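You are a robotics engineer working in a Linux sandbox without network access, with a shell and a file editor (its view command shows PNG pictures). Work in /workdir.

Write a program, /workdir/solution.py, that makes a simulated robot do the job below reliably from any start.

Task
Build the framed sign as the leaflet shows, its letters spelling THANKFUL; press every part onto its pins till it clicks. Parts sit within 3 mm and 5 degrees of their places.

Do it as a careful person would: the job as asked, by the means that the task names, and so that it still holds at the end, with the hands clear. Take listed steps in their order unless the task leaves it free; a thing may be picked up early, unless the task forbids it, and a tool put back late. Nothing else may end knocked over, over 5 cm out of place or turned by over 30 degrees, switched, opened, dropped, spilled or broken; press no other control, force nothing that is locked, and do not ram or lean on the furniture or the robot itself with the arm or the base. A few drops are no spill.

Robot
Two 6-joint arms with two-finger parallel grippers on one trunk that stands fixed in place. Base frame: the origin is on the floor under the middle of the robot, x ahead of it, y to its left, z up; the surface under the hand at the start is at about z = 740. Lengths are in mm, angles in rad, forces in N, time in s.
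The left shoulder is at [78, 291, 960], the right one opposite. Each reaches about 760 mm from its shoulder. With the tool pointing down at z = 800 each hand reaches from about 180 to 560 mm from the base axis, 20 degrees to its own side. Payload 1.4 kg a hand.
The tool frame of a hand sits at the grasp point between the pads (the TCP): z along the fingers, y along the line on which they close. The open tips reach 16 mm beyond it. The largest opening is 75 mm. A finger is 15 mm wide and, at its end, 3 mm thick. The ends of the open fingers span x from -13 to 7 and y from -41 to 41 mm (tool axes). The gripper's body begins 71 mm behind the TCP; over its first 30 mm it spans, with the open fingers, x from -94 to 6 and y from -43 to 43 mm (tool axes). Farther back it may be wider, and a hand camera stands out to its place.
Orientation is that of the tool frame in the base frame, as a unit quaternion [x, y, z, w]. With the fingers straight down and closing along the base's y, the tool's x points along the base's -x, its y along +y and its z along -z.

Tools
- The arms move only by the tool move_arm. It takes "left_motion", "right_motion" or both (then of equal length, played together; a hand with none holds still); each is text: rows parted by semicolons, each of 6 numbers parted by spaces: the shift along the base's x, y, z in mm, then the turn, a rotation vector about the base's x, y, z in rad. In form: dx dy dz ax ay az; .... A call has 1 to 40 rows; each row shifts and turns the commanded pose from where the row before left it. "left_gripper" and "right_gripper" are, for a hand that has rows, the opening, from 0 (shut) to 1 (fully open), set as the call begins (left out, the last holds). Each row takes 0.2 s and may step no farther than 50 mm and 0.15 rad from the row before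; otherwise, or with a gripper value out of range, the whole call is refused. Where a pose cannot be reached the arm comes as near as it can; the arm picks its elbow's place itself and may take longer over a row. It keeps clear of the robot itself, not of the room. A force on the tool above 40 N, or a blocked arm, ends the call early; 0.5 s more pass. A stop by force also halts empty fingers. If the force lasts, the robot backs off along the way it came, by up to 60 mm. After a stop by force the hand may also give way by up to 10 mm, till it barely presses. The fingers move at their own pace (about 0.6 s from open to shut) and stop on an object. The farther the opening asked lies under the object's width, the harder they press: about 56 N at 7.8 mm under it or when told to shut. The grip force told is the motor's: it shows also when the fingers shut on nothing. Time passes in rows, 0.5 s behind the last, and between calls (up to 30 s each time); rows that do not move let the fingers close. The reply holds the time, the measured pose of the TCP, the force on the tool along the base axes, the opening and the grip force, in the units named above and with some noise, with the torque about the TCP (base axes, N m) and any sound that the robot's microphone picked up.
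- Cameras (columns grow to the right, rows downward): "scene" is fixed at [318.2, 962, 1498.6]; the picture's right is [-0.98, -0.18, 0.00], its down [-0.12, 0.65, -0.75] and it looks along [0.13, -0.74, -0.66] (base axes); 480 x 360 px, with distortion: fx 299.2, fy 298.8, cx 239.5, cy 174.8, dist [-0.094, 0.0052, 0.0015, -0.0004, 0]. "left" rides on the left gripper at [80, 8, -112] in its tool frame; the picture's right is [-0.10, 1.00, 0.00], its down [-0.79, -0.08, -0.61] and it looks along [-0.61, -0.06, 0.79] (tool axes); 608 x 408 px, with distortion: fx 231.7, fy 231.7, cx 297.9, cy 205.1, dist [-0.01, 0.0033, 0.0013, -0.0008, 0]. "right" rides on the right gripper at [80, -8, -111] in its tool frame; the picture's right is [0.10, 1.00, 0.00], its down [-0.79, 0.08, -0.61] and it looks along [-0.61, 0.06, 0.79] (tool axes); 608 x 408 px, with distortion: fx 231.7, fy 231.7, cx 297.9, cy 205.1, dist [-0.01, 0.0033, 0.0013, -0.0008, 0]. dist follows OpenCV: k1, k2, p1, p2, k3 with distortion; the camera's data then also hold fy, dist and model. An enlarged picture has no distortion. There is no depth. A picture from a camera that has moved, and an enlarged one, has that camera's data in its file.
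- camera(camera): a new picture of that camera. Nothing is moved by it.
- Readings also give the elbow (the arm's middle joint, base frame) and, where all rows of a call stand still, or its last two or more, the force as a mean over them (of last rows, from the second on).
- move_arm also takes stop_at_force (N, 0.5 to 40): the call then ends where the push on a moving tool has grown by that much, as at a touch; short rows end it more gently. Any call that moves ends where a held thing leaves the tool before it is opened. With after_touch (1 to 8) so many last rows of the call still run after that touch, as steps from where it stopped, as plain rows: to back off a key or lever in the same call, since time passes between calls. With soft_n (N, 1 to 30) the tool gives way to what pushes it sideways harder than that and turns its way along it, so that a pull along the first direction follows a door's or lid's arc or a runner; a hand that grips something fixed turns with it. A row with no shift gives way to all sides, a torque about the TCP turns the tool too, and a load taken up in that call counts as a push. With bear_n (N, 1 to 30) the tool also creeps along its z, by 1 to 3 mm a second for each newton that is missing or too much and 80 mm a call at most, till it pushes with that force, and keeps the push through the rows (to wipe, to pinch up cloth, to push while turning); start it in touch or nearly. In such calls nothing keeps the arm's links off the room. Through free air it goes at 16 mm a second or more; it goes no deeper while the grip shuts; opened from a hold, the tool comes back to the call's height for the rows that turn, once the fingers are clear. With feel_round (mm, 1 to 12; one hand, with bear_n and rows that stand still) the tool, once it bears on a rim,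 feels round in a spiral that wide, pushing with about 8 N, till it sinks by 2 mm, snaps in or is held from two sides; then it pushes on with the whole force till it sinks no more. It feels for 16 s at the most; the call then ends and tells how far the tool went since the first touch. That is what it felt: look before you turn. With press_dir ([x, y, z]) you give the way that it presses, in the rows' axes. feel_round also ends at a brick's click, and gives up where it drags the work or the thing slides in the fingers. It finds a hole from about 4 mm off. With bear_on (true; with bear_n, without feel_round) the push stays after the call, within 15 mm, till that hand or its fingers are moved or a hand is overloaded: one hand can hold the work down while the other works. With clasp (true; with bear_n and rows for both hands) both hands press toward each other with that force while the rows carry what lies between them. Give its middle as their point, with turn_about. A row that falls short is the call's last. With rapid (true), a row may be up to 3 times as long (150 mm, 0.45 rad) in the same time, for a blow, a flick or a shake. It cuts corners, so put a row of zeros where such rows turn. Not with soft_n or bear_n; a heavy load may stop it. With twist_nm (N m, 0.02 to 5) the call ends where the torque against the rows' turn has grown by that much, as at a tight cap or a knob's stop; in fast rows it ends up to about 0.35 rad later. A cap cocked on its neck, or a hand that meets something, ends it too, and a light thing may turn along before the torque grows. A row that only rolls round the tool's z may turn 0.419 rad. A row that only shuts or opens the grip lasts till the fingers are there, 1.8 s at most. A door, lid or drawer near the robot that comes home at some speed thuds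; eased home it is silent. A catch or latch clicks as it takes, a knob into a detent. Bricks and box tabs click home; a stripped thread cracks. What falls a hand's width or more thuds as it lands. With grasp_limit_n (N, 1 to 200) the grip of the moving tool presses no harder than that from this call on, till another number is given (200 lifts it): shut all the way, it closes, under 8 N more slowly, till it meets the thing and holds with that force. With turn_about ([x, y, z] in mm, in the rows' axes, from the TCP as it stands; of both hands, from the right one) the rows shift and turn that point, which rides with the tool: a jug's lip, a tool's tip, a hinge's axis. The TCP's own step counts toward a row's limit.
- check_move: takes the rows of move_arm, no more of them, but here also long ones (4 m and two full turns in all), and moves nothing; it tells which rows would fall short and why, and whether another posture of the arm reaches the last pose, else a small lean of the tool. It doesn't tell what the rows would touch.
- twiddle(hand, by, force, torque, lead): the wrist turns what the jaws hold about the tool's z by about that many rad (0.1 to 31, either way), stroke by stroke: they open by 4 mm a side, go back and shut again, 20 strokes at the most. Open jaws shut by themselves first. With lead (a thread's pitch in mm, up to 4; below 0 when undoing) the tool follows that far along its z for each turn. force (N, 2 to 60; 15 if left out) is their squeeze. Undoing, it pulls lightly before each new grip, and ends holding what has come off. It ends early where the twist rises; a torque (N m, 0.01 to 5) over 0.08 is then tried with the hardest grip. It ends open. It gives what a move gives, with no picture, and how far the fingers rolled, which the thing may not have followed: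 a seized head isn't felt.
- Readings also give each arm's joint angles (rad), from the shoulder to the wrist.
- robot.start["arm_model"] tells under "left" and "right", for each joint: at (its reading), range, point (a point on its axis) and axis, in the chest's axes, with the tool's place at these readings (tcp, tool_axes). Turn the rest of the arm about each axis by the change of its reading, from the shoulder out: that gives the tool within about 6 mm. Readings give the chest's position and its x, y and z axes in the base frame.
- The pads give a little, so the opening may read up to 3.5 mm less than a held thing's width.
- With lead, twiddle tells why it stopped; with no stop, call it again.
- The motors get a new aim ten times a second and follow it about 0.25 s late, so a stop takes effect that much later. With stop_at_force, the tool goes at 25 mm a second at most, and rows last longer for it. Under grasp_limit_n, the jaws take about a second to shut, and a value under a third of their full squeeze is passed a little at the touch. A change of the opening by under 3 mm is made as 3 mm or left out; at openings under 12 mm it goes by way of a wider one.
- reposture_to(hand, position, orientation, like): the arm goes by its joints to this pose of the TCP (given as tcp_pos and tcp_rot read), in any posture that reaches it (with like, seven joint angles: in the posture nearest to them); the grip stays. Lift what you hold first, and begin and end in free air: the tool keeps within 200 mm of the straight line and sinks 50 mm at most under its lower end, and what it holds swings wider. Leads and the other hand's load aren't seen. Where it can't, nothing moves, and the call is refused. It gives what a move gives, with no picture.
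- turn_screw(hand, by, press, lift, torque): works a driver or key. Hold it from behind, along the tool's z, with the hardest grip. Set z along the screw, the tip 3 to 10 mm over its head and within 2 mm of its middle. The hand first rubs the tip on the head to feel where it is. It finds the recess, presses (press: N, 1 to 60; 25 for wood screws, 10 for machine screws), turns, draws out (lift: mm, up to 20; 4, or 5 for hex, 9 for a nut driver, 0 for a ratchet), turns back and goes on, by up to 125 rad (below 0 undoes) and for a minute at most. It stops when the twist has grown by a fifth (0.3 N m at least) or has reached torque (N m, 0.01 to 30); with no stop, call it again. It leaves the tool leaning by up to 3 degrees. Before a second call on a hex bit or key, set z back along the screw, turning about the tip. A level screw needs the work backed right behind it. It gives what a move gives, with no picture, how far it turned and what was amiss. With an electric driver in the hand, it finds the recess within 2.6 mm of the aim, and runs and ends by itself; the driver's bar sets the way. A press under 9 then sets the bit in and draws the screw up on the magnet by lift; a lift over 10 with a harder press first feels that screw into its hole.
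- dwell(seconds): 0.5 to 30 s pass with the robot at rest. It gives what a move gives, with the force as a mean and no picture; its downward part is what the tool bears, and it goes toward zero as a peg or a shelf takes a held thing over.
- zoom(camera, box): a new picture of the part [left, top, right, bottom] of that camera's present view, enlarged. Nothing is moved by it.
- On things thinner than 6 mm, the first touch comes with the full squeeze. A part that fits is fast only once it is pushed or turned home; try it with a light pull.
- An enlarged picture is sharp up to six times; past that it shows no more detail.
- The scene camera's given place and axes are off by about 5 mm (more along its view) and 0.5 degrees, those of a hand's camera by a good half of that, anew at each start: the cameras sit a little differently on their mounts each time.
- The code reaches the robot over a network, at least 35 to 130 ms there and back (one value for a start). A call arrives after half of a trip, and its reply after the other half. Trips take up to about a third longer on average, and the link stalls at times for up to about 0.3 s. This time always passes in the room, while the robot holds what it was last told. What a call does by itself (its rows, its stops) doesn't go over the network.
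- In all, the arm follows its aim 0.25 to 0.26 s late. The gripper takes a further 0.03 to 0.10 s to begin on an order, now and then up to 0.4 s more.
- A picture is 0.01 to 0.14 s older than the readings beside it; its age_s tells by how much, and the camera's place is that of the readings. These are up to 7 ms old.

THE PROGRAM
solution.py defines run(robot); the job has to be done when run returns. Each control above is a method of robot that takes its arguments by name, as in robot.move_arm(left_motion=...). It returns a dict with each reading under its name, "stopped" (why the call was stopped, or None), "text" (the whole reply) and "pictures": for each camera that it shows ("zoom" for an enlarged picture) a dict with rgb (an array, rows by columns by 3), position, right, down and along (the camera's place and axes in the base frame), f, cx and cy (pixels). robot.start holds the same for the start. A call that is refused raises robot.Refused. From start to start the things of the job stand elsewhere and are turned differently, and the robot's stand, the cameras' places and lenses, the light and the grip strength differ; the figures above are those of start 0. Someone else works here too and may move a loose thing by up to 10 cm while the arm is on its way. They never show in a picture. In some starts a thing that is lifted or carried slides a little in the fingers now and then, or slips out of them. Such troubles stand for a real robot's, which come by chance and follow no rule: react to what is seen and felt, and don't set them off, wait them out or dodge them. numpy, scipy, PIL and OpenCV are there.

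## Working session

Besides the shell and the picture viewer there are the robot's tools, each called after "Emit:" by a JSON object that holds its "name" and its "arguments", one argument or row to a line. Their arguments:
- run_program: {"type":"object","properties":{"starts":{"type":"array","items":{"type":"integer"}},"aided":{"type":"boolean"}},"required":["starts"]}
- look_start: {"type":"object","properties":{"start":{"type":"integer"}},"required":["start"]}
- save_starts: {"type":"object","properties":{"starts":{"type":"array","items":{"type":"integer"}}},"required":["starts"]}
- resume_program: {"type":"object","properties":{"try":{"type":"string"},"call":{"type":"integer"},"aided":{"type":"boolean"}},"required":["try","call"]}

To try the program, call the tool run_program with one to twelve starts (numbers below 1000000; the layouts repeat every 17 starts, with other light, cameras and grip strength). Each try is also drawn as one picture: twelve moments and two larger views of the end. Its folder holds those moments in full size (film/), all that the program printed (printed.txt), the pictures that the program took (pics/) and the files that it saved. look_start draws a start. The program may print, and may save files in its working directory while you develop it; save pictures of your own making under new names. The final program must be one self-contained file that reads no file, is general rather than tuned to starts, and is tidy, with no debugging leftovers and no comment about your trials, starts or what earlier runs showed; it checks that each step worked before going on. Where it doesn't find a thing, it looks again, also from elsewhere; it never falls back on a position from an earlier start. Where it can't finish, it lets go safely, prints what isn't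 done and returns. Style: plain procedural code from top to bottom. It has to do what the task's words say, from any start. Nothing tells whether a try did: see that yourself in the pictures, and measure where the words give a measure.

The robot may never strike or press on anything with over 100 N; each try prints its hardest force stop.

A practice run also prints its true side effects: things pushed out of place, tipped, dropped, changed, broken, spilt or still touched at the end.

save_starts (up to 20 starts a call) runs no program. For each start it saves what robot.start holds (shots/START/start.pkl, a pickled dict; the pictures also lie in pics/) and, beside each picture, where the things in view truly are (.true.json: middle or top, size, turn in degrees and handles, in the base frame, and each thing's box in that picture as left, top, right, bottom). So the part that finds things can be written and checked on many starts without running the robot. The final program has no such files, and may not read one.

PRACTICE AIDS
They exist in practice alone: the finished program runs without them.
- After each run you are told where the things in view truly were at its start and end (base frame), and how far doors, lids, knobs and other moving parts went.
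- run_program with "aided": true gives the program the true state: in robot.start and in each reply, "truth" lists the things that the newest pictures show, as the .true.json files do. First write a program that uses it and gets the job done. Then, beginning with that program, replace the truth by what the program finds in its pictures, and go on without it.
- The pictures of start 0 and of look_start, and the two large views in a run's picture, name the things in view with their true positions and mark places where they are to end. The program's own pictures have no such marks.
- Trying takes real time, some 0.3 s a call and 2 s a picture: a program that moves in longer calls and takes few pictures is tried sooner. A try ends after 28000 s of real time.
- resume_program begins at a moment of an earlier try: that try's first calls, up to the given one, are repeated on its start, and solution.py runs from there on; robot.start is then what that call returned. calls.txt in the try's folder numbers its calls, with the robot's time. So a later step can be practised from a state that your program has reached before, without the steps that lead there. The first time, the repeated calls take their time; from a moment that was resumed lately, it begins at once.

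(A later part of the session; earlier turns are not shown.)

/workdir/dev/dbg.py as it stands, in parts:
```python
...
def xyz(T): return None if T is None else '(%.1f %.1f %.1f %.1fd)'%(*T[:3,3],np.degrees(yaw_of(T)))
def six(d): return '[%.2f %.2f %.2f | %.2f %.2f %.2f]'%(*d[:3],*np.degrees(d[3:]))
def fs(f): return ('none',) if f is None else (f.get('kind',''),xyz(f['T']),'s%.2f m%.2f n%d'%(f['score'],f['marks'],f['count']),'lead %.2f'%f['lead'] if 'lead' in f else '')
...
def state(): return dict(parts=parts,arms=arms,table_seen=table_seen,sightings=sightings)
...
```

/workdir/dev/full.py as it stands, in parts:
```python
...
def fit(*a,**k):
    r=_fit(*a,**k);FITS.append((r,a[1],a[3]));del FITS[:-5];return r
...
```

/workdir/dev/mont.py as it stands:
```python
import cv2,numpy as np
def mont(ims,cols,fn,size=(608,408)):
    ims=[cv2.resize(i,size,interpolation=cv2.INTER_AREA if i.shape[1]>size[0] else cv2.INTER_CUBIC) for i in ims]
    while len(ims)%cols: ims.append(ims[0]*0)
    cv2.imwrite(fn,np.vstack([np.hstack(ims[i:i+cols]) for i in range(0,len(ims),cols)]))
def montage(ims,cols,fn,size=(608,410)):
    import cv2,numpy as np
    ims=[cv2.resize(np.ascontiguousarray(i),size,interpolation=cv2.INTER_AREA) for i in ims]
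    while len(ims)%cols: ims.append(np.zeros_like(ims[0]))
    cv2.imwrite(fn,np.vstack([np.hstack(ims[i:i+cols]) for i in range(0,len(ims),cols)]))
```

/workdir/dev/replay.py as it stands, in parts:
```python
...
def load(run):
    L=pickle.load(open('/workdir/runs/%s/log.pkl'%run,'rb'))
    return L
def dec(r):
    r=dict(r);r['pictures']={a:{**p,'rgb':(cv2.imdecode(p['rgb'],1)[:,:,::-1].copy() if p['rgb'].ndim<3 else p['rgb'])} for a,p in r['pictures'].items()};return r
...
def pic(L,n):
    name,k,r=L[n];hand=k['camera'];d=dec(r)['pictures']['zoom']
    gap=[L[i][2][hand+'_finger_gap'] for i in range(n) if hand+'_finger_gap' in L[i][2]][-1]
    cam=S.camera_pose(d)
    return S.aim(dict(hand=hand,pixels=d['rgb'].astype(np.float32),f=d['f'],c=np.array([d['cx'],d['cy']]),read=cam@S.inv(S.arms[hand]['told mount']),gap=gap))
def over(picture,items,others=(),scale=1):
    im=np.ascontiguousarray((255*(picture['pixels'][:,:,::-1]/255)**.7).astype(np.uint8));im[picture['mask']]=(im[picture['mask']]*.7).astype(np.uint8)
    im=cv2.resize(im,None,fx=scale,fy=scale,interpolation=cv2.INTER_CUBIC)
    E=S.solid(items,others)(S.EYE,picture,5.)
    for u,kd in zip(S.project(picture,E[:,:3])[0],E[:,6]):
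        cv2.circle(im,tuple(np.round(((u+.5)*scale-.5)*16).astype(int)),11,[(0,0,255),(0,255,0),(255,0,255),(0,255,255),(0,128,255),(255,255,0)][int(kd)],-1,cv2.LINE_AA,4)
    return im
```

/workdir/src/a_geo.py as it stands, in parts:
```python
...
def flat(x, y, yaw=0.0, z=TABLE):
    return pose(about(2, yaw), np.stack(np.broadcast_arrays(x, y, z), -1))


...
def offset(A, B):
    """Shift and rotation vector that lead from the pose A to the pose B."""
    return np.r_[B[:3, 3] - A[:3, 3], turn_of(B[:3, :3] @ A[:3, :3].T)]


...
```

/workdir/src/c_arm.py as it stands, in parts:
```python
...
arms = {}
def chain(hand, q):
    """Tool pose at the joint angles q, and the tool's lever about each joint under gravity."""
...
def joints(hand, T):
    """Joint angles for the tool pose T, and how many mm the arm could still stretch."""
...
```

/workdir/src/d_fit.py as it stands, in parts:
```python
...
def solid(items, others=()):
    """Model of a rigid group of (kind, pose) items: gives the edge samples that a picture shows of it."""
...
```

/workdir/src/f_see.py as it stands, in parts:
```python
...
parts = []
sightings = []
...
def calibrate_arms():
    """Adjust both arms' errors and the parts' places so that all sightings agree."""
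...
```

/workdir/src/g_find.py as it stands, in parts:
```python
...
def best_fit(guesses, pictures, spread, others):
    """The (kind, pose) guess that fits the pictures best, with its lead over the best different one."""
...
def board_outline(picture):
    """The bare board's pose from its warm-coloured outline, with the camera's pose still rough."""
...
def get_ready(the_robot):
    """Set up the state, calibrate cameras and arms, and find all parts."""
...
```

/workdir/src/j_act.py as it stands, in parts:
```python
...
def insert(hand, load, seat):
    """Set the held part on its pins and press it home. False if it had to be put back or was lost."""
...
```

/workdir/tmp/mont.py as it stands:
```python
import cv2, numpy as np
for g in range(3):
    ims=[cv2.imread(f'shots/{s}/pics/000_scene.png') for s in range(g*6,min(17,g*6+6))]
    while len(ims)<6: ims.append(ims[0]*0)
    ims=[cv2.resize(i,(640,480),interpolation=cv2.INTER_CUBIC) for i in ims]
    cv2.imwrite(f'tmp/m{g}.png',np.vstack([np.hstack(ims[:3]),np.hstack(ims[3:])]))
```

View /workdir/tmp/m.png

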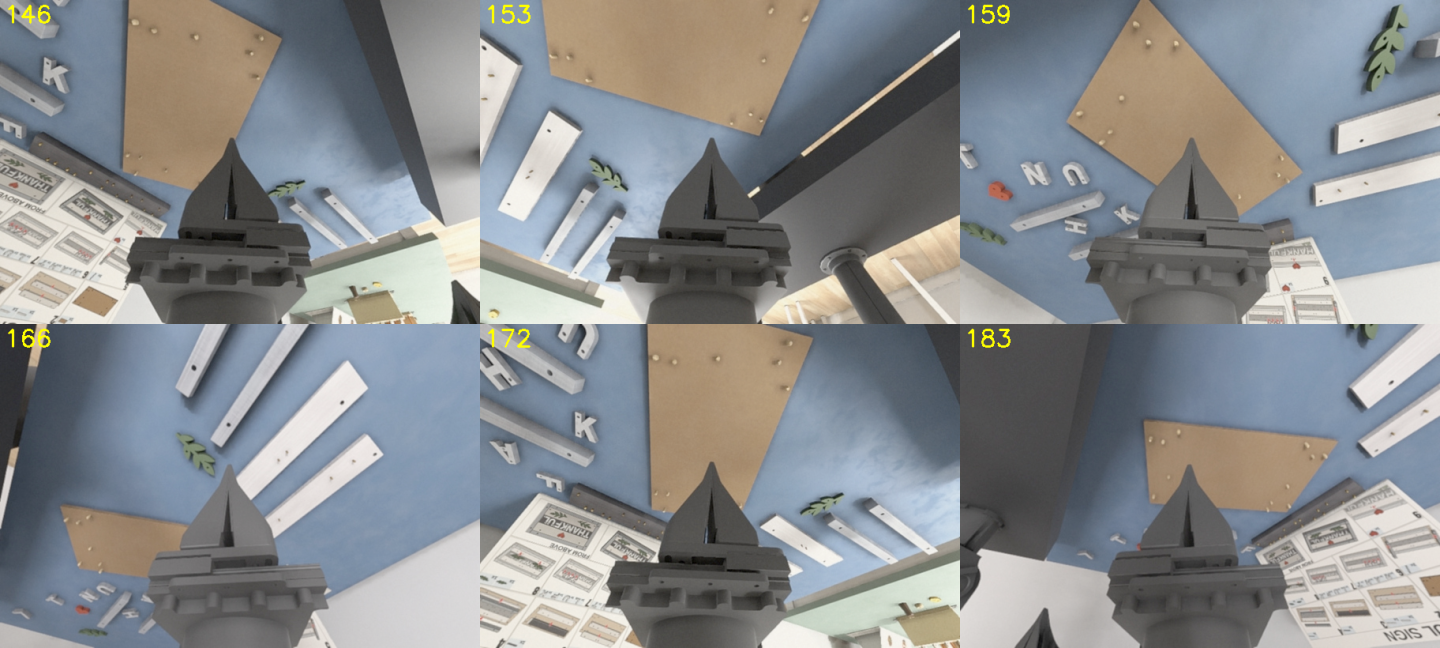

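```bash
cd /workdir; cat > tmp/st.py <<'E'
import glob,re,json,numpy as np
names={'sign board':'board','two-pin plank':'top plank','four-pin plank':'bottom plank'}
rows=[]
for f in glob.glob('runs/0[12]*_start*/trace.txt'):
    if f.split('/')[1][:3] not in('012','019','020'):continue
    s=int(f.split('start')[1].split('/')[0])
    th={}
    for j in glob.glob('shots/%d/pics/*.true.json'%s):
        for t in json.load(open(j))['things']:th[t['name']]=t
    for l in open(f):
        if '==' in l:break
        m=re.match(r'(\d+) t\d+ best_fit (.*) \((\S+) (\S+) (\S+) (\S+)d\) s(\S+) m(\S+) n(\d+) lead (\S+)',l)
        if not m:continue
        k=m[2];x,y=float(m[3]),float(m[4])
        n,t=min(th.items(),key=lambda t:np.hypot(t[1]['centre'][0]-x,t[1]['centre'][1]-y))
        d=np.hypot(t['centre'][0]-x,t['centre'][1]-y)
        rows.append((k,n,d,float(m[7]),float(m[8]),int(m[9]),float(m[10]),f.split('/')[1],m[1]))
print(sorted(set((r[0],r[1]) for r in rows if r[3]>.95 and r[2]<10)))
for r in rows:
    if r[0]!='board' and r[3]>.6 and r[4]>.3 and (r[3]<.88 or r[4]<.75 or r[2]>12):print(r[0],'|',r[1],'d%.0f'%r[2],*r[3:])
b=np.array([r[3:7] for r in rows if r[0]=='board']);print(np.percentile(b,[0,2,10,50],axis=0))
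for s in range(17):
    t=json.load(open('shots/%d/pics/000_scene.true.json'%s))['things'][0];print(s,t['centre'][:2],t['yaw'],end='; ')
E
python tmp/st.py
```

```text
[('A', 'a-shaped letter'), ('F', 'f-shaped letter'), ('H', 'h-shaped letter'), ('K', 'k-shaped letter'), ('L', 'l-shaped letter'), ('N', 'n-shaped letter'), ('T', 't-shaped letter'), ('U', 'u-shaped letter'), ('board', 'sign board'), ('bottom plank', 'four-pin plank'), ('left sprig', 'olive sprig'), ('long rail', 'long frame rail'), ('short rail', 'short frame rail'), ('top plank', 'two-pin plank'), ('word plank', 'word plank')]
left sprig | long frame rail d238 0.98 1.0 312 0.69 012_start10 24
right sprig | k-shaped letter d79 1.0 1.0 176 0.62 012_start10 25
short rail | k-shaped letter d209 1.0 1.0 373 2.0 012_start10 27
long rail | long frame rail d99 0.96 0.78 500 0.69 012_start10 52
heart | h-shaped letter d142 0.99 1.0 125 1.12 012_start10 98
right sprig | k-shaped letter d82 0.97 1.0 312 0.87 012_start10 107
long rail | long frame rail d91 0.95 0.84 543 0.98 020_start9 53
F | a-shaped letter d78 1.0 1.0 126 1.3 020_start9 79
heart | t-shaped letter d81 0.96 1.0 95 1.15 020_start9 86
short rail | h-shaped letter d54 0.96 0.81 330 1.78 020_start9 88
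right sprig | t-shaped letter d225 0.99 1.0 159 0.92 020_start9 98
right sprig | t-shaped letter d224 0.99 1.0 387 1.29 020_start9 103
long rail | long frame rail d95 0.95 0.69 506 0.79 020_start9 125
left sprig | f-shaped letter d177 1.0 1.0 291 0.83 019_start5 26
long rail | two-pin plank d99 0.99 0.97 367 1.09 019_start5 32
long rail | two-pin plank d96 0.94 0.69 382 0.81 019_start5 52
heart | t-shaped letter d90 0.99 1.0 99 1.0 019_start5 89
short rail | l-shaped letter d125 0.99 1.0 498 1.99 019_start5 93
right sprig | h-shaped letter d98 0.99 1.0 277 1.29 019_start5 112
short rail | l-shaped letter d127 1.0 1.0 394 2.0 019_start5 120
left sprig | f-shaped letter d180 1.0 1.0 288 0.97 020_start5 27
long rail | two-pin plank d98 1.0 1.0 364 1.12 020_start5 33
long rail | two-pin plank d97 0.93 0.44 370 0.56 020_start5 48
left sprig | f-shaped letter d178 1.0 1.0 281 1.3 020_start5 90
heart | t-shaped letter d90 1.0 1.0 99 1.03 020_start5 94
short rail | l-shaped letter d124 1.0 1.0 505 2.0 020_start5 98
right sprig | h-shaped letter d98 0.99 1.0 274 1.29 020_start5 117
short rail | l-shaped letter d125 0.97 0.97 284 1.94 020_start5 121
short rail | l-shaped letter d127 1.0 1.0 394 2.0 020_start5 127
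long rail | two-pin plank d99 0.96 0.88 518 0.86 020_start5 140
short rail | l-shaped letter d125 0.99 1.0 433 1.99 020_start5 149
left sprig | f-shaped letter d181 0.98 1.0 219 1.06 020_start5 199
short rail | l-shaped letter d126 1.0 1.0 419 2.0 020_start5 212
short rail | l-shaped letter d126 0.87 0.62 365 1.49 020_start5 251
left sprig | two-pin plank d238 0.98 1.0 311 0.75 020_start10 24
right sprig | k-shaped letter d81 0.99 1.0 180 0.62 020_start10 25
short rail | k-shaped letter d208 0.99 1.0 375 1.99 020_start10 27
long rail | long frame rail d99 0.96 0.78 503 0.68 020_start10 52
short rail | long frame rail d92 0.87 0.58 523 0.63 020_start10 86
heart | h-shaped letter d144 0.97 1.0 126 1.11 020_start10 101
right sprig | k-shaped letter d81 0.97 1.0 319 0.9 020_start10 109
short rail | k-shaped letter d210 0.97 0.81 441 1.78 020_start10 146
long rail | long frame rail d101 1.0 0.97 538 1.09 020_start10 151
long rail | long frame rail d99 0.97 0.81 502 0.7 020_start10 249
left sprig | two-pin plank d76 0.99 1.0 133 1.01 012_start13 31
short rail | short frame rail d53 0.99 1.0 563 1.99 012_start13 40
left sprig | two-pin plank d74 0.98 1.0 336 1.28 012_start13 47
long rail | long frame rail d95 0.98 0.94 536 1.92 012_start13 65
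heart | k-shaped letter d115 1.0 1.0 98 1.08 012_start13 95
right sprig | a-shaped letter d107 1.0 1.0 229 1.01 012_start13 97
long rail | long frame rail d90 0.95 0.84 546 0.98 019_start9 51
F | a-shaped letter d78 0.99 1.0 132 1.29 019_start9 74
heart | t-shaped letter d81 0.96 1.0 93 1.08 019_start9 76
short rail | h-shaped letter d54 0.97 0.84 332 1.81 019_start9 78
right sprig | t-shaped letter d226 0.95 1.0 164 0.9 019_start9 83
right sprig | h-shaped letter d89 0.99 1.0 188 0.59 019_start2 26
left sprig | sign board d184 0.97 1.0 282 0.79 019_start2 27
short rail | a-shaped letter d155 0.97 0.97 458 1.94 019_start2 39
heart | a-shaped letter d112 0.97 1.0 96 0.92 019_start2 48
long rail | long frame rail d139 0.92 0.81 348 0.84 019_start2 67
word plank | word plank d8 0.75 0.44 429 0.36 019_start2 160
word plank | word plank d7 0.86 0.74 161 0.93 019_start2 162
word plank | word plank d6 0.87 0.76 188 0.9 019_start2 190
word plank | word plank d6 0.85 0.72 186 0.8 019_start2 194
word plank | word plank d6 0.85 0.71 185 0.69 019_start2 198
word plank | word plank d7 0.87 0.64 160 0.77 019_start2 208
word plank | word plank d8 0.76 0.47 418 0.59 019_start2 214
word plank | word plank d8 0.77 0.49 424 0.52 019_start2 216
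word plank | word plank d7 0.67 0.57 156 0.77 019_start2 218
word plank | word plank d8 0.69 0.46 442 0.27 019_start2 258
word plank | word plank d8 0.73 0.39 430 0.38 019_start2 288
word plank | word plank d8 0.66 0.55 159 0.78 019_start2 290
word plank | word plank d6 0.86 0.75 188 0.8 019_start2 298
word plank | word plank d7 0.77 0.52 420 0.55 019_start2 300
word plank | word plank d7 0.7 0.49 341 0.25 019_start2 302
word plank | word plank d7 0.72 0.56 202 0.79 019_start2 304
word plank | word plank d6 0.87 0.76 188 0.82 019_start2 308
word plank | word plank d6 0.87 0.76 191 0.83 019_start2 316
word plank | word plank d8 0.75 0.44 426 0.29 019_start2 336
word plank | word plank d7 0.87 0.73 180 0.85 019_start2 356
word plank | word plank d7 0.86 0.72 183 0.79 019_start2 370
word plank | word plank d7 0.87 0.73 176 0.82 019_start2 382
word plank | word plank d8 0.77 0.47 417 0.48 019_start2 386
word plank | word plank d7 0.87 0.73 182 0.74 019_start2 412
word plank | word plank d7 0.87 0.75 185 0.93 019_start2 432
word plank | word plank d8 0.76 0.44 426 0.38 019_start2 440
word plank | word plank d9 0.72 0.5 432 0.58 019_start2 442
word plank | word plank d9 0.62 0.48 205 0.63 019_start2 444
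word plank | word plank d7 0.87 0.74 182 0.82 019_start2 470
word plank | word plank d8 0.8 0.54 414 0.53 019_start2 492
word plank | word plank d8 0.75 0.45 417 0.44 019_start2 494
word plank | word plank d7 0.87 0.73 175 0.86 019_start2 498
word plank | word plank d7 0.87 0.73 179 0.78 019_start2 530
word plank | word plank d7 0.89 0.74 169 0.9 019_start2 536
word plank | word plank d7 0.86 0.67 164 0.75 019_start2 538
word plank | word plank d8 0.78 0.48 417 0.57 019_start2 540
word plank | word plank d8 0.67 0.47 319 0.33 019_start2 542
word plank | word plank d7 0.87 0.74 181 0.92 019_start2 590
word plank | word plank d7 0.87 0.73 177 0.84 019_start2 592
word plank | word plank d7 0.87 0.74 178 0.87 019_start2 602
word plank | word plank d8 0.79 0.54 414 0.61 019_start2 606
word plank | word plank d7 0.88 0.68 157 0.87 019_start2 608
word plank | word plank d7 0.88 0.74 170 0.84 019_start2 640
word plank | word plank d7 0.87 0.74 183 0.75 019_start2 646
word plank | word plank d8 0.8 0.45 369 0.45 019_start2 656
word plank | word plank d8 0.7 0.44 349 0.39 019_start2 658
word plank | word plank d7 0.84 0.67 181 0.83 019_start2 668
word plank | word plank d7 0.87 0.74 177 0.92 019_start2 682
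word plank | word plank d7 0.87 0.74 177 0.87 019_start2 696
word plank | word plank d8 0.76 0.48 414 0.52 019_start2 706
word plank | word plank d8 0.8 0.45 339 0.51 019_start2 708
word plank | word plank d8 0.78 0.51 293 0.74 019_start2 710
word plank | word plank d8 0.85 0.58 158 0.92 019_start2 712
word plank | word plank d7 0.81 0.6 174 0.63 019_start2 716
word plank | word plank d7 0.82 0.59 170 0.61 019_start2 722
U | u-shaped letter d12 1.0 1.0 115 0.66 019_start6 24
left sprig | long frame rail d281 0.99 1.0 353 1.29 019_start6 25
long rail | long frame rail d139 0.96 0.78 508 0.85 019_start6 52
short rail | t-shaped letter d99 0.97 0.94 491 1.9 019_start6 94
right sprig | h-shaped letter d224 0.99 1.0 248 0.85 019_start6 97
heart | u-shaped letter d108 0.97 1.0 133 1.27 019_start6 103
left sprig | n-shaped letter d112 0.99 1.0 308 0.9 020_start4 26
long rail | long frame rail d83 0.99 0.91 514 1.89 020_start4 51
heart | t-shaped letter d141 0.97 1.0 95 1.1 020_start4 80
short rail | short frame rail d9 0.86 1.0 338 1.86 020_start4 84
short rail | t-shaped letter d73 0.98 1.0 336 1.98 020_start4 86
short rail | long frame rail d76 0.89 0.62 482 1.51 020_start4 90
short rail | t-shaped letter d80 0.96 0.91 446 1.87 020_start4 99
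right sprig | h-shaped letter d94 0.99 1.0 249 1.09 020_start4 105
short rail | t-shaped letter d77 0.93 0.88 368 1.8 020_start4 110
right sprig | h-shaped letter d95 1.0 1.0 295 1.1 020_start4 114
right sprig | h-shaped letter d92 1.0 1.0 238 0.82 020_start4 208
short rail | t-shaped letter d75 0.97 1.0 413 1.97 020_start4 214
heart | t-shaped letter d150 0.99 1.0 106 1.04 020_start4 221
short rail | t-shaped letter d78 0.95 0.88 436 1.83 020_start4 249
left sprig | long frame rail d136 0.99 1.0 314 1.29 019_start1 27
right sprig | k-shaped letter d117 0.99 1.0 205 0.71 019_start1 33
short rail | k-shaped letter d149 0.99 0.98 608 1.98 019_start1 35
heart | t-shaped letter d85 0.98 1.0 107 1.28 019_start1 89
long rail | two-pin plank d157 0.96 0.78 556 0.89 019_start1 127
left sprig | long frame rail d171 1.0 1.0 258 0.8 019_start14 26
short rail | short frame rail d88 0.99 1.0 501 1.99 019_start14 39
left sprig | long frame rail d165 1.0 1.0 224 0.82 019_start14 86
heart | k-shaped letter d104 0.96 1.0 61 0.92 019_start14 87
heart | k-shaped letter d108 0.87 1.0 143 1.17 019_start14 99
right sprig | a-shaped letter d134 0.99 1.0 358 1.29 019_start14 105
left sprig | long frame rail d204 1.0 1.0 254 1.3 020_start8 29
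long rail | long frame rail d154 0.96 0.88 514 0.86 020_start8 59
T | t-shaped letter d20 0.61 0.61 154 0.15 020_start8 84
T | t-shaped letter d8 0.64 0.62 181 0.48 020_start8 98
heart | short frame rail d124 0.93 0.94 102 1.05 020_start8 99
H | h-shaped letter d5 0.73 0.78 192 0.14 020_start8 100
left sprig | long frame rail d187 0.86 0.97 231 1.15 020_start8 101
right sprig | a-shaped letter d109 0.99 1.0 410 1.29 020_start8 120
short rail | a-shaped letter d86 0.99 1.0 394 1.99 020_start8 130
top plank | two-pin plank d13 0.74 0.36 515 0.51 020_start8 146
long rail | long frame rail d14 0.63 0.31 495 0.49 020_start8 181
top plank | two-pin plank d16 0.73 0.33 527 0.49 020_start8 183
long rail | long frame rail d164 0.75 0.44 513 0.41 020_start8 199
heart | short frame rail d121 0.82 0.91 100 0.84 020_start8 218
left sprig | long frame rail d202 0.97 1.0 225 1.27 020_start8 219
L | l-shaped letter d11 0.79 0.62 124 0.98 020_start8 226
short rail | a-shaped letter d85 0.99 0.94 432 1.93 020_start8 229
left sprig | n-shaped letter d111 0.99 1.0 318 0.79 012_start4 26
long rail | long frame rail d83 0.99 0.94 517 1.93 012_start4 52
U | u-shaped letter d9 0.83 1.0 176 0.72 012_start4 79
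T | t-shaped letter d11 0.71 0.59 136 0.89 012_start4 80
F | f-shaped letter d9 0.8 0.69 166 0.56 012_start4 81
heart | t-shaped letter d135 0.72 0.91 94 0.79 012_start4 82
short rail | short frame rail d15 0.73 0.56 344 1.29 012_start4 84
short rail | t-shaped letter d71 0.92 1.0 335 1.92 012_start4 86
heart | t-shaped letter d153 0.82 1.0 125 0.89 012_start4 95
short rail | t-shaped letter d79 0.97 0.88 453 1.85 012_start4 97
right sprig | h-shaped letter d93 0.99 1.0 248 0.91 012_start4 103
right sprig | h-shaped letter d96 1.0 1.0 290 1.03 012_start4 111
left sprig | sign board d212 1.0 1.0 334 1.3 019_start7 24
short rail | u-shaped letter d87 0.99 1.0 512 1.99 019_start7 26
long rail | long frame rail d1 0.84 0.88 464 1.05 019_start7 55
long rail | long frame rail d165 0.97 0.97 520 1.09 019_start7 64
left sprig | sign board d208 1.0 1.0 236 1.3 019_start7 88
heart | h-shaped letter d96 0.99 1.0 100 1.05 019_start7 91
right sprig | a-shaped letter d143 0.99 1.0 341 0.95 019_start7 113
right sprig | h-shaped letter d119 1.0 1.0 188 0.71 012_start0 27
left sprig | four-pin plank d118 1.0 1.0 198 0.69 012_start0 28
short rail | h-shaped letter d170 1.0 1.0 606 2.0 012_start0 42
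heart | h-shaped letter d209 0.95 1.0 129 1.02 012_start0 113
left sprig | long frame rail d202 0.99 1.0 257 1.29 012_start8 29
long rail | long frame rail d155 0.98 0.88 511 0.94 012_start8 57
heart | short frame rail d125 1.0 1.0 90 1.01 012_start8 82
right sprig | a-shaped letter d108 0.99 1.0 405 1.29 012_start8 96
short rail | a-shaped letter d83 0.99 1.0 393 1.99 012_start8 102
right sprig | h-shaped letter d122 0.99 1.0 187 0.97 020_start0 28
left sprig | four-pin plank d122 1.0 1.0 197 0.66 020_start0 29
short rail | h-shaped letter d168 1.0 1.0 606 2.0 020_start0 42
heart | h-shaped letter d208 0.96 1.0 131 1.08 020_start0 112
short rail | long frame rail d44 0.82 0.41 455 0.45 020_start0 122
long rail | long frame rail d132 1.0 1.0 374 2.0 020_start0 128
short rail | h-shaped letter d168 0.99 1.0 417 1.99 020_start0 188
short rail | h-shaped letter d168 0.94 0.91 422 1.85 020_start0 206
long rail | long frame rail d132 0.97 0.84 506 0.95 020_start0 217
short rail | h-shaped letter d168 0.98 1.0 445 1.98 020_start0 224
short rail | h-shaped letter d169 1.0 1.0 602 2.0 020_start0 250
left sprig | two-pin plank d182 1.0 1.0 294 1.3 019_start16 26
long rail | t-shaped letter d209 0.97 0.75 475 0.75 019_start16 31
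short rail | short frame rail d49 0.99 1.0 605 1.99 019_start16 41
left sprig | two-pin plank d188 0.95 0.91 209 1.22 019_start16 90
heart | l-shaped letter d115 0.97 1.0 104 1.18 019_start16 92
right sprig | l-shaped letter d203 0.97 1.0 303 1.27 019_start16 103
short rail | short frame rail d50 0.94 0.94 444 1.88 019_start16 225
left sprig | long frame rail d168 0.99 1.0 245 1.01 019_start15 26
short rail | short frame rail d57 0.99 1.0 619 1.99 019_start15 38
long rail | long frame rail d217 0.71 0.95 553 0.48 019_start15 93
heart | a-shaped letter d100 0.98 1.0 128 0.94 019_start15 102
right sprig | f-shaped letter d141 1.0 1.0 327 1.3 019_start15 109
short rail | short frame rail d51 0.99 1.0 565 1.99 020_start13 49
left sprig | two-pin plank d77 0.98 1.0 320 1.28 020_start13 54
long rail | long frame rail d94 0.99 0.97 536 1.96 020_start13 70
heart | k-shaped letter d118 1.0 1.0 100 1.09 020_start13 99
right sprig | a-shaped letter d105 0.99 1.0 237 0.81 020_start13 101
long rail | long frame rail d94 0.96 0.81 549 0.96 020_start13 136
short rail | short frame rail d56 0.99 1.0 400 1.99 020_start13 185
long rail | long frame rail d2 0.95 0.66 302 0.69 020_start13 194
heart | u-shaped letter d152 1.0 1.0 102 1.04 019_start11 24
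left sprig | n-shaped letter d152 1.0 1.0 350 0.97 019_start11 27
short rail | f-shaped letter d177 0.98 0.91 372 1.88 019_start11 39
long rail | long frame rail d295 0.96 0.81 457 0.82 019_start11 62
right sprig | h-shaped letter d110 1.0 1.0 223 1.01 019_start11 89
heart | h-shaped letter d138 0.99 1.0 88 0.99 019_start12 28
left sprig | u-shaped letter d166 0.99 1.0 351 1.1 019_start12 29
long rail | long frame rail d82 1.0 0.97 528 1.04 019_start12 64
short rail | a-shaped letter d102 1.0 1.0 310 2.0 019_start12 93
right sprig | k-shaped letter d107 0.98 1.0 365 1.28 019_start12 102
T | a-shaped letter d138 1.0 1.0 114 0.69 019_start3 35
heart | short frame rail d120 0.95 1.0 90 0.96 019_start3 87
long rail | olive sprig d179 0.99 0.88 606 1.01 019_start3 92
short rail | short frame rail d67 0.99 1.0 343 1.99 019_start3 98
right sprig | u-shaped letter d161 0.99 1.0 319 0.9 019_start3 109
left sprig | long frame rail d171 1.0 1.0 265 0.82 020_start14 26
short rail | short frame rail d89 1.0 1.0 505 2.0 020_start14 39
left sprig | long frame rail d167 0.98 1.0 228 0.76 020_start14 86
heart | k-shaped letter d103 0.95 1.0 50 1.02 020_start14 87
short rail | long frame rail d44 0.89 0.58 562 0.55 020_start14 95
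heart | k-shaped letter d109 0.86 1.0 142 1.16 020_start14 100
short rail | short frame rail d90 0.94 0.88 480 1.81 020_start14 104
right sprig | a-shaped letter d133 0.99 1.0 347 1.29 020_start14 114
short rail | short frame rail d93 0.99 1.0 392 1.99 020_start14 116
short rail | short frame rail d90 0.94 0.91 471 1.84 020_start14 136
long rail | long frame rail d269 1.0 1.0 453 1.2 020_start14 153
long rail | long frame rail d272 0.98 0.91 498 1.04 020_start14 173
left sprig | long frame rail d169 0.99 1.0 239 0.8 020_start14 224
short rail | long frame rail d46 0.82 0.44 474 1.26 020_start14 228
long rail | long frame rail d269 0.98 0.88 484 0.97 020_start14 250
[[0.000e+00 0.000e+00 3.430e+02 0.000e+00]
 [5.320e-01 1.600e-01 4.149e+02 4.300e-02]
 [8.500e-01 6.500e-01 4.485e+02 3.650e-01]
 [9.100e-01 7.300e-01 6.940e+02 4.500e-01]]
0 [358.0, 26.0] -1.0; 1 [511.0, 42.0] -89.0; 2 [427.0, 130.0] -3.0; 3 [442.0, 19.0] -88.0; 4 [514.0, -48.0] -88.0; 5 [500.0, 0.0] -90.0; 6 [500.0, -100.0] -90.0; 7 [388.0, -47.0] -10.0; 8 [504.0, 19.0] -92.0; 9 [415.0, -37.0] -164.0; 10 [500.0, -100.0] -90.0; 11 [519.0, 109.0] -90.0; 12 [508.0, 95.0] -89.0; 13 [370.0, 132.0] 168.0; 14 [432.0, -5.0] 8.0; 15 [501.0, 7.0] -92.0; 16 [505.0, 8.0] -92.0; 
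```

```bash
cd /workdir; grep -e board -e calibrate_mount runs/020_start8/trace.txt | cut -c1-110 | head -14; sed -n '/calibrate_mount right/,$p' runs/020_start8/trace.txt | cut -c1-150 | sed -n '6,24p'; grep -e board -e calibrate_mount runs/012_start8/trace.txt | cut -c1-110 | head -14
```

```text
4 t5 calibrate_mount left True [-3.12 0.70 4.56 | -0.03 -0.22 0.06]
8 t7 best_fit board (511.7 6.1 749.9 -91.2d) s0.88 m0.70 n710 lead 0.48
12 t9 best_fit board (505.2 17.9 739.5 -91.0d) s0.91 m0.70 n708 lead 0.36
16 t13 best_fit board (501.3 15.5 741.1 -92.5d) s0.91 m0.73 n576 lead 0.53
20 t19 best_fit board (500.5 15.6 741.3 -93.6d) s0.92 m0.72 n478 lead 0.48
65 t54 calibrate_mount right True [5.64 0.02 -6.18 | 0.37 -0.06 -0.17]
69 t56 best_fit board (509.4 50.3 759.6 -93.3d) s0.91 m0.74 n877 lead 0.47
73 t59 best_fit board (505.1 17.7 739.9 -93.0d) s0.95 m0.79 n736 lead 0.41
77 t63 best_fit board (501.6 19.4 741.2 -93.0d) s0.87 m0.69 n1004 lead 0.39
81 t69 best_fit board (490.9 5.9 726.5 -92.8d) s0.75 m0.62 n495 lead 0.44
95 t74 take_stock right ['board', 'long rail', 'short rail', 'H', 'A', 'L', 'left sprig', 'right sprig', 'hear
103 t83 best_fit board (511.3 20.4 737.7 -94.1d) s0.87 m0.73 n564 lead 0.48
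84 t74 best_fit T (335.9 -48.5 739.4 -107.1d) s0.61 m0.61 n154 lead 0.15
85 t74 best_fit H (533.6 -303.0 739.5 171.2d) s0.47 m0.62 n179 lead 0.04
86 t74 best_fit left sprig (314.9 267.2 739.5 -169.7d) s0.50 m0.44 n216 lead 0.32
87 t74 best_fit heart (710.1 -365.5 739.9 63.0d) s0.47 m0.53 n92 lead 0.44
88 t74 best_fit A (373.7 -436.5 739.8 -28.4d) s0.45 m0.59 n131 lead 0.35
89 t74 best_fit heart (399.6 344.7 738.9 -112.4d) s0.25 m0.28 n89 lead 0.10
91 t74 best_fit short rail (482.0 -163.0 740.9 176.4d) s0.18 m0.10 n492 lead 0.29
93 t74 best_fit top plank (591.1 -338.2 736.6 -90.4d) s0.27 m0.11 n417 lead 0.02
95 t74 best_fit short rail (589.7 -352.4 736.6 89.4d) s0.73 m0.17 n330 lead 0.90
95 t74 take_stock right ['board', 'long rail', 'short rail', 'H', 'A', 'L', 'left sprig', 'right sprig', 'heart'] [[557, -514, 576, 0], [433, -508, 12
98 t83 best_fit T (354.1 -28.3 739.2 -107.4d) s0.64 m0.62 n181 lead 0.48
99 t83 best_fit heart (738.9 -357.3 739.9 63.9d) s0.93 m0.94 n102 lead 1.05
100 t83 best_fit H (554.6 -291.6 738.9 -8.5d) s0.73 m0.78 n192 lead 0.14
101 t83 best_fit left sprig (333.5 302.2 739.2 -168.0d) s0.86 m0.97 n231 lead 1.15
103 t83 best_fit board (511.3 20.4 737.7 -94.1d) s0.87 m0.73 n564 lead 0.48
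105 t83 best_fit word plank (673.9 -19.4 742.0 87.8d) s0.60 m0.22 n457 lead 0.03
107 t83 best_fit short rail (497.7 374.4 740.1 94.1d) s0.72 m0.03 n576 lead 0.75
107 t83 take_stock right ['top plank', 'bottom plank', 'word plank', 'long rail', 'long rail', 'short rail', 'short rail', 'A', 'L', 'right sprig'] [[
110 t91 best_fit L (585.8 -528.0 740.3 -90.4d) s1.00 m1.00 n159 lead 1.30
4 t5 calibrate_mount left True [-3.12 0.71 4.15 | -0.03 -0.19 -0.02]
6 t7 board_outline (511.5 5.5 749.7 89.0d)
8 t7 best_fit board (511.7 6.2 750.0 -91.2d) s0.87 m0.70 n710 lead 0.47
10 t10 board_outline (504.6 17.6 737.5 88.8d)
12 t10 best_fit board (503.9 19.1 738.3 -91.2d) s0.94 m0.75 n671 lead 0.49
14 t13 board_outline (501.8 14.8 741.7 87.2d)
16 t13 best_fit board (501.6 14.8 741.2 -92.8d) s0.91 m0.73 n587 lead 0.54
18 t16 board_outline (501.0 16.5 740.7 87.1d)
20 t16 best_fit board (501.0 16.8 739.3 -93.1d) s0.92 m0.74 n676 lead 0.36
63 t52 calibrate_mount right True [5.57 -0.33 -6.20 | 0.30 -0.00 -0.26]
65 t54 board_outline (509.7 50.9 759.5 86.4d)
67 t54 best_fit board (509.3 50.6 760.1 -93.3d) s0.91 m0.73 n872 lead 0.45
69 t57 board_outline (507.2 21.9 737.3 87.0d)
71 t57 best_fit board (505.8 17.8 739.3 -92.7d) s0.96 m0.79 n742 lead 0.43
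```

```bash
cd /workdir; cat >> dev/replay.py <<'E'
class Stop(BaseException):pass
def fake(run,upto):
    L=load(run);st={'n':0}
    def method(name):
        def f(**k):
            st['n']+=1
            if st['n']>upto:raise Stop()
            assert L[st['n']][0]==name,(st['n'],name,L[st['n']][0])
            S.DB['n']=st['n']
            return dec(L[st['n']][2])
        return f
    S.say=lambda *a:print(S.DB['n'],*[('%.2f'%v if isinstance(v,float) else v) for v in a])
    return L,types.SimpleNamespace(start=L[0][2],Refused=ValueError,**{n:method(n) for n in('move_arm','zoom','dwell','camera')})
E
cat > tmp/r1.py <<'E'
import sys;sys.path.insert(0,'dev')
from replay import *
from mont import montage
L,R=fake('020_start8',82)
say=S.say;S.say=lambda *a:say(*a) if a[0]!='take_stock' and S.DB['n']>60 else 0
f=S.calibrate_arms
def g():
    r=f()
    if S.DB['n']>60:print(r.round(1)[-12:],'\n',(S.arms['right']['error']/np.maximum(S.ERROR_SPREAD,1e-9)).round(1))
    return r
S.calibrate_arms=g
try:S.get_ready(R)
except Stop:pass
ims=[over(pic(L,n),[('board',S.parts[0]['T'])]) for n in (67,71,75,79,80,81)]
montage(ims,3,'tmp/m.png',(480,324))
for n in (66,70,74,78):print(L[n][2]['right_joint angles'],L[n][2]['text'][-200:].replace('\n','|'))
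E
python tmp/r1.py
```

```text
61 best_fit word plank (302.8 804.8 737.2 -0.9d) s0.46 m0.04 n500 lead 0.00
[0.4 0.4 0.5 0.9 1.  1.5 0.5 1.3 0.9 0.6 0.7 0.8] 
 [-0.  0.  0.  0. -0.  0.  0. -0. -0.  0.  0. -0. -0. -0.  0. -0.  0.  0.  0. -0.  0. -0. -0. -0.]
65 calibrate_mount right True [5.66 0.02 -6.16 | 0.37 -0.07 -0.17]
69 best_fit board (509.4 50.3 759.6 -93.3d) s0.91 m0.73 n877 lead 0.46
[0.4 0.5 0.9 1.  1.5 0.5 1.3 0.9 0.6 0.7 0.8 0.1] 
 [ 0.3  0.2  0.2  1.1 -1.1 -0.2  0.  -0.1 -0.3 -0.2 -0.  -0.   0.8  0.3 -0.2 -0.4 -0.5  0.2 -0.   0.1 -0.   0.3  0.1 -0. ]
73 best_fit board (505.1 17.7 739.9 -93.0d) s0.96 m0.79 n736 lead 0.42
[0.5 0.9 1.  1.5 0.5 1.3 0.8 0.6 0.7 0.8 0.6 0.8] 
 [ 0.5 -0.1 -0.2  1.4 -1.2 -0.2  0.  -0.1 -0.2 -0.3  0.  -0.   0.7  0.2 -0.6 -0.4 -0.4  0.2 -0.6  0.3  0.2  0.3  0.4 -0.1]
77 best_fit board (501.6 19.4 741.2 -93.0d) s0.87 m0.70 n1004 lead 0.39
[0.9 1.  1.5 0.5 1.3 0.9 0.6 0.7 0.9 0.8 1.  0.6] 
 [ 0.  -0.3 -0.   1.3 -0.9 -0.3  0.  -0.4 -0.3 -0.3 -0.1 -0.   0.8  0.3 -0.6 -0.6 -1.   0.  -1.1  0.5  0.3  0.2  0.2 -0.1]
81 best_fit board (490.9 6.0 726.5 -92.8d) s0.75 m0.62 n495 lead 0.42
[ 1.   1.5  0.5  1.3  0.9  0.6  0.6  0.8  6.   2.4  4.3 11.7] 
 [ 0.7 -0.8  0.3  1.4 -1.4 -0.  -0.   1.5 -2.7 -1.3  0.  -0.   1.3  0.4 -1.5  0.4 -0.3  0.4  1.1  0.2 -0.   1.7  0.6 -0.1]
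[0.641, 0.534, 0.0, 1.26, 1.045, 1.574, 0.023] ight_elbow: [183.9, -208.0, 1186.9]|right joints allow a turn about the tool's z of: [2.094, -2.094]|chest position: [-0.1, -0.1, 959.9]|chest axes: [[1.0, 0.0, 0.0], [0.0, 1.0, 0.0], [0.0, 0.0, 1.0]]
[0.541, 0.716, 0.0, 0.932, 1.168, 1.326, -0.667] ight_elbow: [226.0, -200.0, 1159.1]|right joints allow a turn about the tool's z of: [2.793, -1.396]|chest position: [-0.1, -0.1, 959.9]|chest axes: [[1.0, 0.0, 0.0], [0.0, 1.0, 0.0], [0.0, 0.0, 1.0]]
[0.78, 0.677, 0.0, 0.995, 1.152, 1.714, 0.749] ight_elbow: [191.9, -169.1, 1166.2]|right joints allow a turn about the tool's z of: [1.222, -2.967]|chest position: [-0.1, -0.1, 959.9]|chest axes: [[1.0, 0.0, 0.0], [0.0, 1.0, 0.0], [0.0, 0.0, 1.0]]
[0.829, 1.112, 0.0, 0.728, 1.218, 1.655, -1.573] ight_elbow: [233.9, -110.9, 1077.0]|right joints allow a turn about the tool's z of: [0.349, -0.349]|chest position: [-0.1, -0.1, 959.9]|chest axes: [[1.0, 0.0, 0.0], [0.0, 1.0, 0.0], [0.0, 0.0, 1.0]]
```

View /workdir/tmp/m.png

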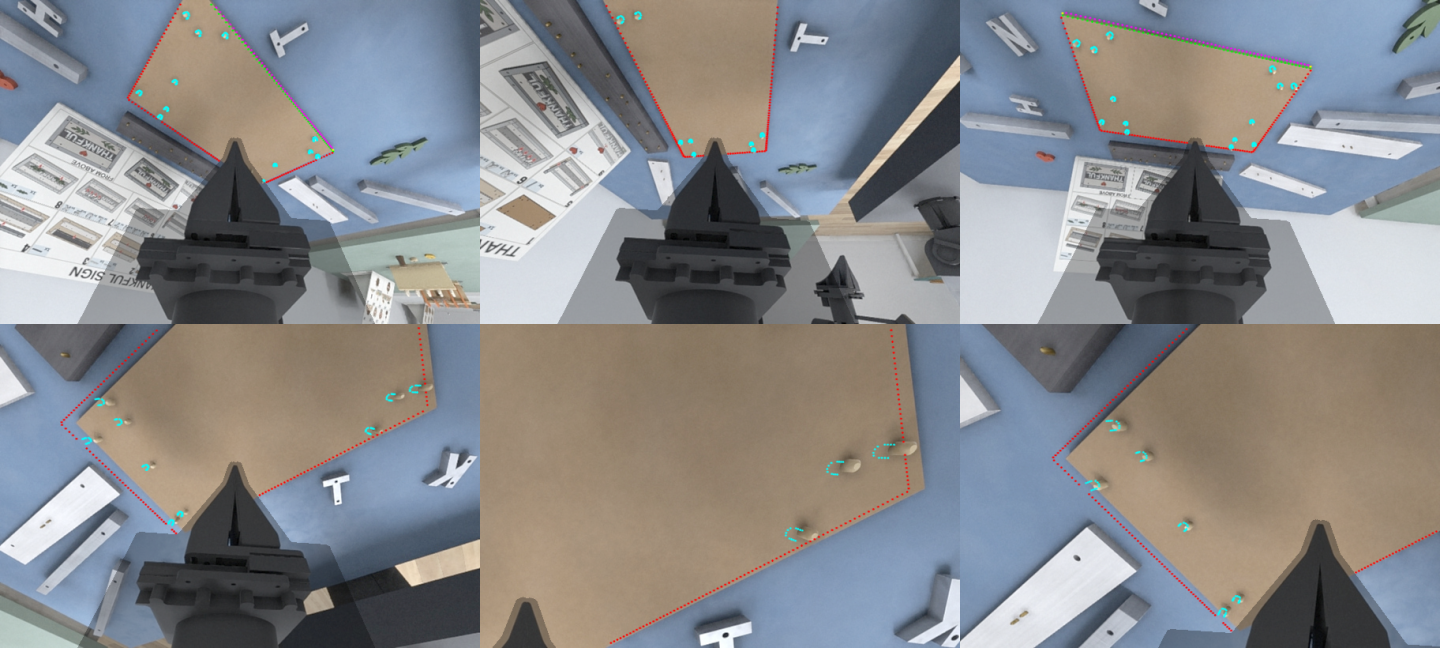

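```bash
cd /workdir; cat > tmp/r2.py <<'E'
import sys,glob;sys.path.insert(0,'dev')
from replay import *
for f in sorted(glob.glob('runs/0[12]*_start*/state.pkl')):
    run=f.split('/')[1]
    if run[:3] not in('019','020'):continue
    s=pickle.load(open(f,'rb'))
    S.parts[:]=s['parts'];S.arms.update(s['arms']);S.sightings[:]=s['sightings']
    S.sightings[:]=[x for x in S.sightings if x['part']['T'] is not None]
    if not S.sightings:continue
    r=S.calibrate_arms();o=np.argsort(-r)[:2]
    def d(i):
        x=S.sightings[i];q=S.joints(x['hand'],x['read'])[0];lv=S.chain(x['hand'],q)[1]
        return '%.1f %s %s lv%s'%(r[i],x['hand'][0],x['part']['kind'],(lv[3:]*300).round())
    print(run,len(r),'med %.1f'%np.median(r),' | '.join(d(i) for i in o))
E
python tmp/r2.py; grep -n "stiff\|backlash" -ri dev/*.py | head -5
```

```text
019_start1 34 med 0.8 3.3 l short rail lv[-4. -6. -2.] | 2.5 r long rail lv[44.  1.  1.]
019_start11 34 med 0.8 3.6 l short rail lv[1. 3. 1.] | 3.5 r short rail lv[-6. -1. -0.]
019_start12 37 med 0.8 3.3 r short rail lv[34. -2. -1.] | 3.1 l board lv[-5.  9.  1.]
019_start15 33 med 0.7 2.6 l bottom plank lv[-13.   2.   0.] | 2.5 l short rail lv[-13.  -2.  -1.]
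019_start16 26 med 0.6 2.4 l short rail lv[ 9. -2. -1.] | 2.1 r short rail lv[-37.  -6.  -2.]
019_start2 28 med 0.6 2.5 l long rail lv[34.  4.  1.] | 1.5 l short rail lv[-15.   2.   1.]
019_start3 31 med 0.7 2.7 r short rail lv[38.  9.  2.] | 2.4 r short rail lv[38.  9.  2.]
019_start5 33 med 0.6 2.5 l board lv[-53.  -6.  -2.] | 2.1 l long rail lv[-26.  -5.  -1.]
019_start6 33 med 0.9 2.9 r short rail lv[-15.  -1.  -0.] | 2.9 r short rail lv[-15.  -1.  -0.]
019_start7 28 med 0.7 3.6 r short rail lv[49. -1.  0.] | 3.5 r board lv[  3. -66.   1.]
020_start0 25 med 0.7 2.7 l short rail lv[0. 6. 1.] | 2.6 l short rail lv[77. 35. -1.]
020_start10 27 med 0.8 3.8 r short rail lv[61.  1.  0.] | 3.3 r short rail lv[27. -1. -0.]
020_start13 18 med 0.6 4.2 l long rail lv[45.  2. -0.] | 3.5 l short rail lv[92.  1. -1.]
020_start14 17 med 0.6 2.1 l short rail lv[81. -5. -1.] | 1.4 l bottom plank lv[-5. -2. -1.]
020_start4 18 med 0.7 4.6 r short rail lv[-29.  -2.  -1.] | 1.9 r short rail lv[-55.  -5.  -2.]
020_start5 20 med 0.5 2.1 l bottom plank lv[-26.  -6.  -2.] | 1.6 l board lv[72. -4. -1.]
020_start8 11 med 0.9 2.2 l long rail lv[45.  0.  0.] | 1.5 r H lv[-49.   8.   2.]
020_start9 20 med 0.6 2.1 r short rail lv[49. -5. -1.] | 1.3 r long rail lv[46. -6. -1.]
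```

```bash
cd /workdir; cat > tmp/r1.py <<'E'
import sys;sys.path.insert(0,'dev')
from replay import *
from mont import montage
L,R=fake('020_start8',78)
say=S.say;S.say=lambda *a:0
try:S.get_ready(R)
except Stop:pass
B=S.parts[0]['T'];print(S.xyz(B))
P=[pic(L,n) for n in (79,80,81)]
r=S.board_outline(P[0]);print('rough',S.six(S.offset(B,r)))
for ps in ([P[0]],P,P[1:]):
    f=S.fit(S.solid([('board',S.EYE)]),B,[6,6,6,.02,.02,.02],ps);print(S.fs(f),S.six(S.offset(B,f['T'])))
f=S.best_fit([('board',r),('board',r@S.flat(0,0,np.pi,0))],P,[4,4,4,.015,.015,.015],());print(S.fs(f),S.six(S.offset(B,f['T'])))
montage([over(p,[('board',B)]) for p in P]+[over(p,[('board',f['T'])]) for p in P],3,'tmp/m.png',(480,324))
E
python tmp/r1.py
```

```text
(502.6 17.2 740.0 -92.9d)
rough [-12.96 -12.82 -15.61 | -4.09 -5.52 -179.60]
('', '(500.7 11.4 744.3 -93.8d)', 's0.36 m0.11 n207', '') [-1.96 -5.82 4.27 | -1.32 0.22 -0.83]
('', '(499.3 10.3 742.9 -94.1d)', 's0.45 m0.21 n490', '') [-3.36 -6.95 2.90 | -0.92 -0.57 -1.15]
('', '(503.4 16.2 747.3 -93.7d)', 's0.46 m0.12 n282', '') [0.79 -1.03 7.32 | -1.50 0.37 -0.71]
('board', '(491.3 6.5 726.9 -92.8d)', 's0.72 m0.59 n496', 'lead 0.42') [-11.32 -10.66 -13.15 | -2.83 2.21 0.10]
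```

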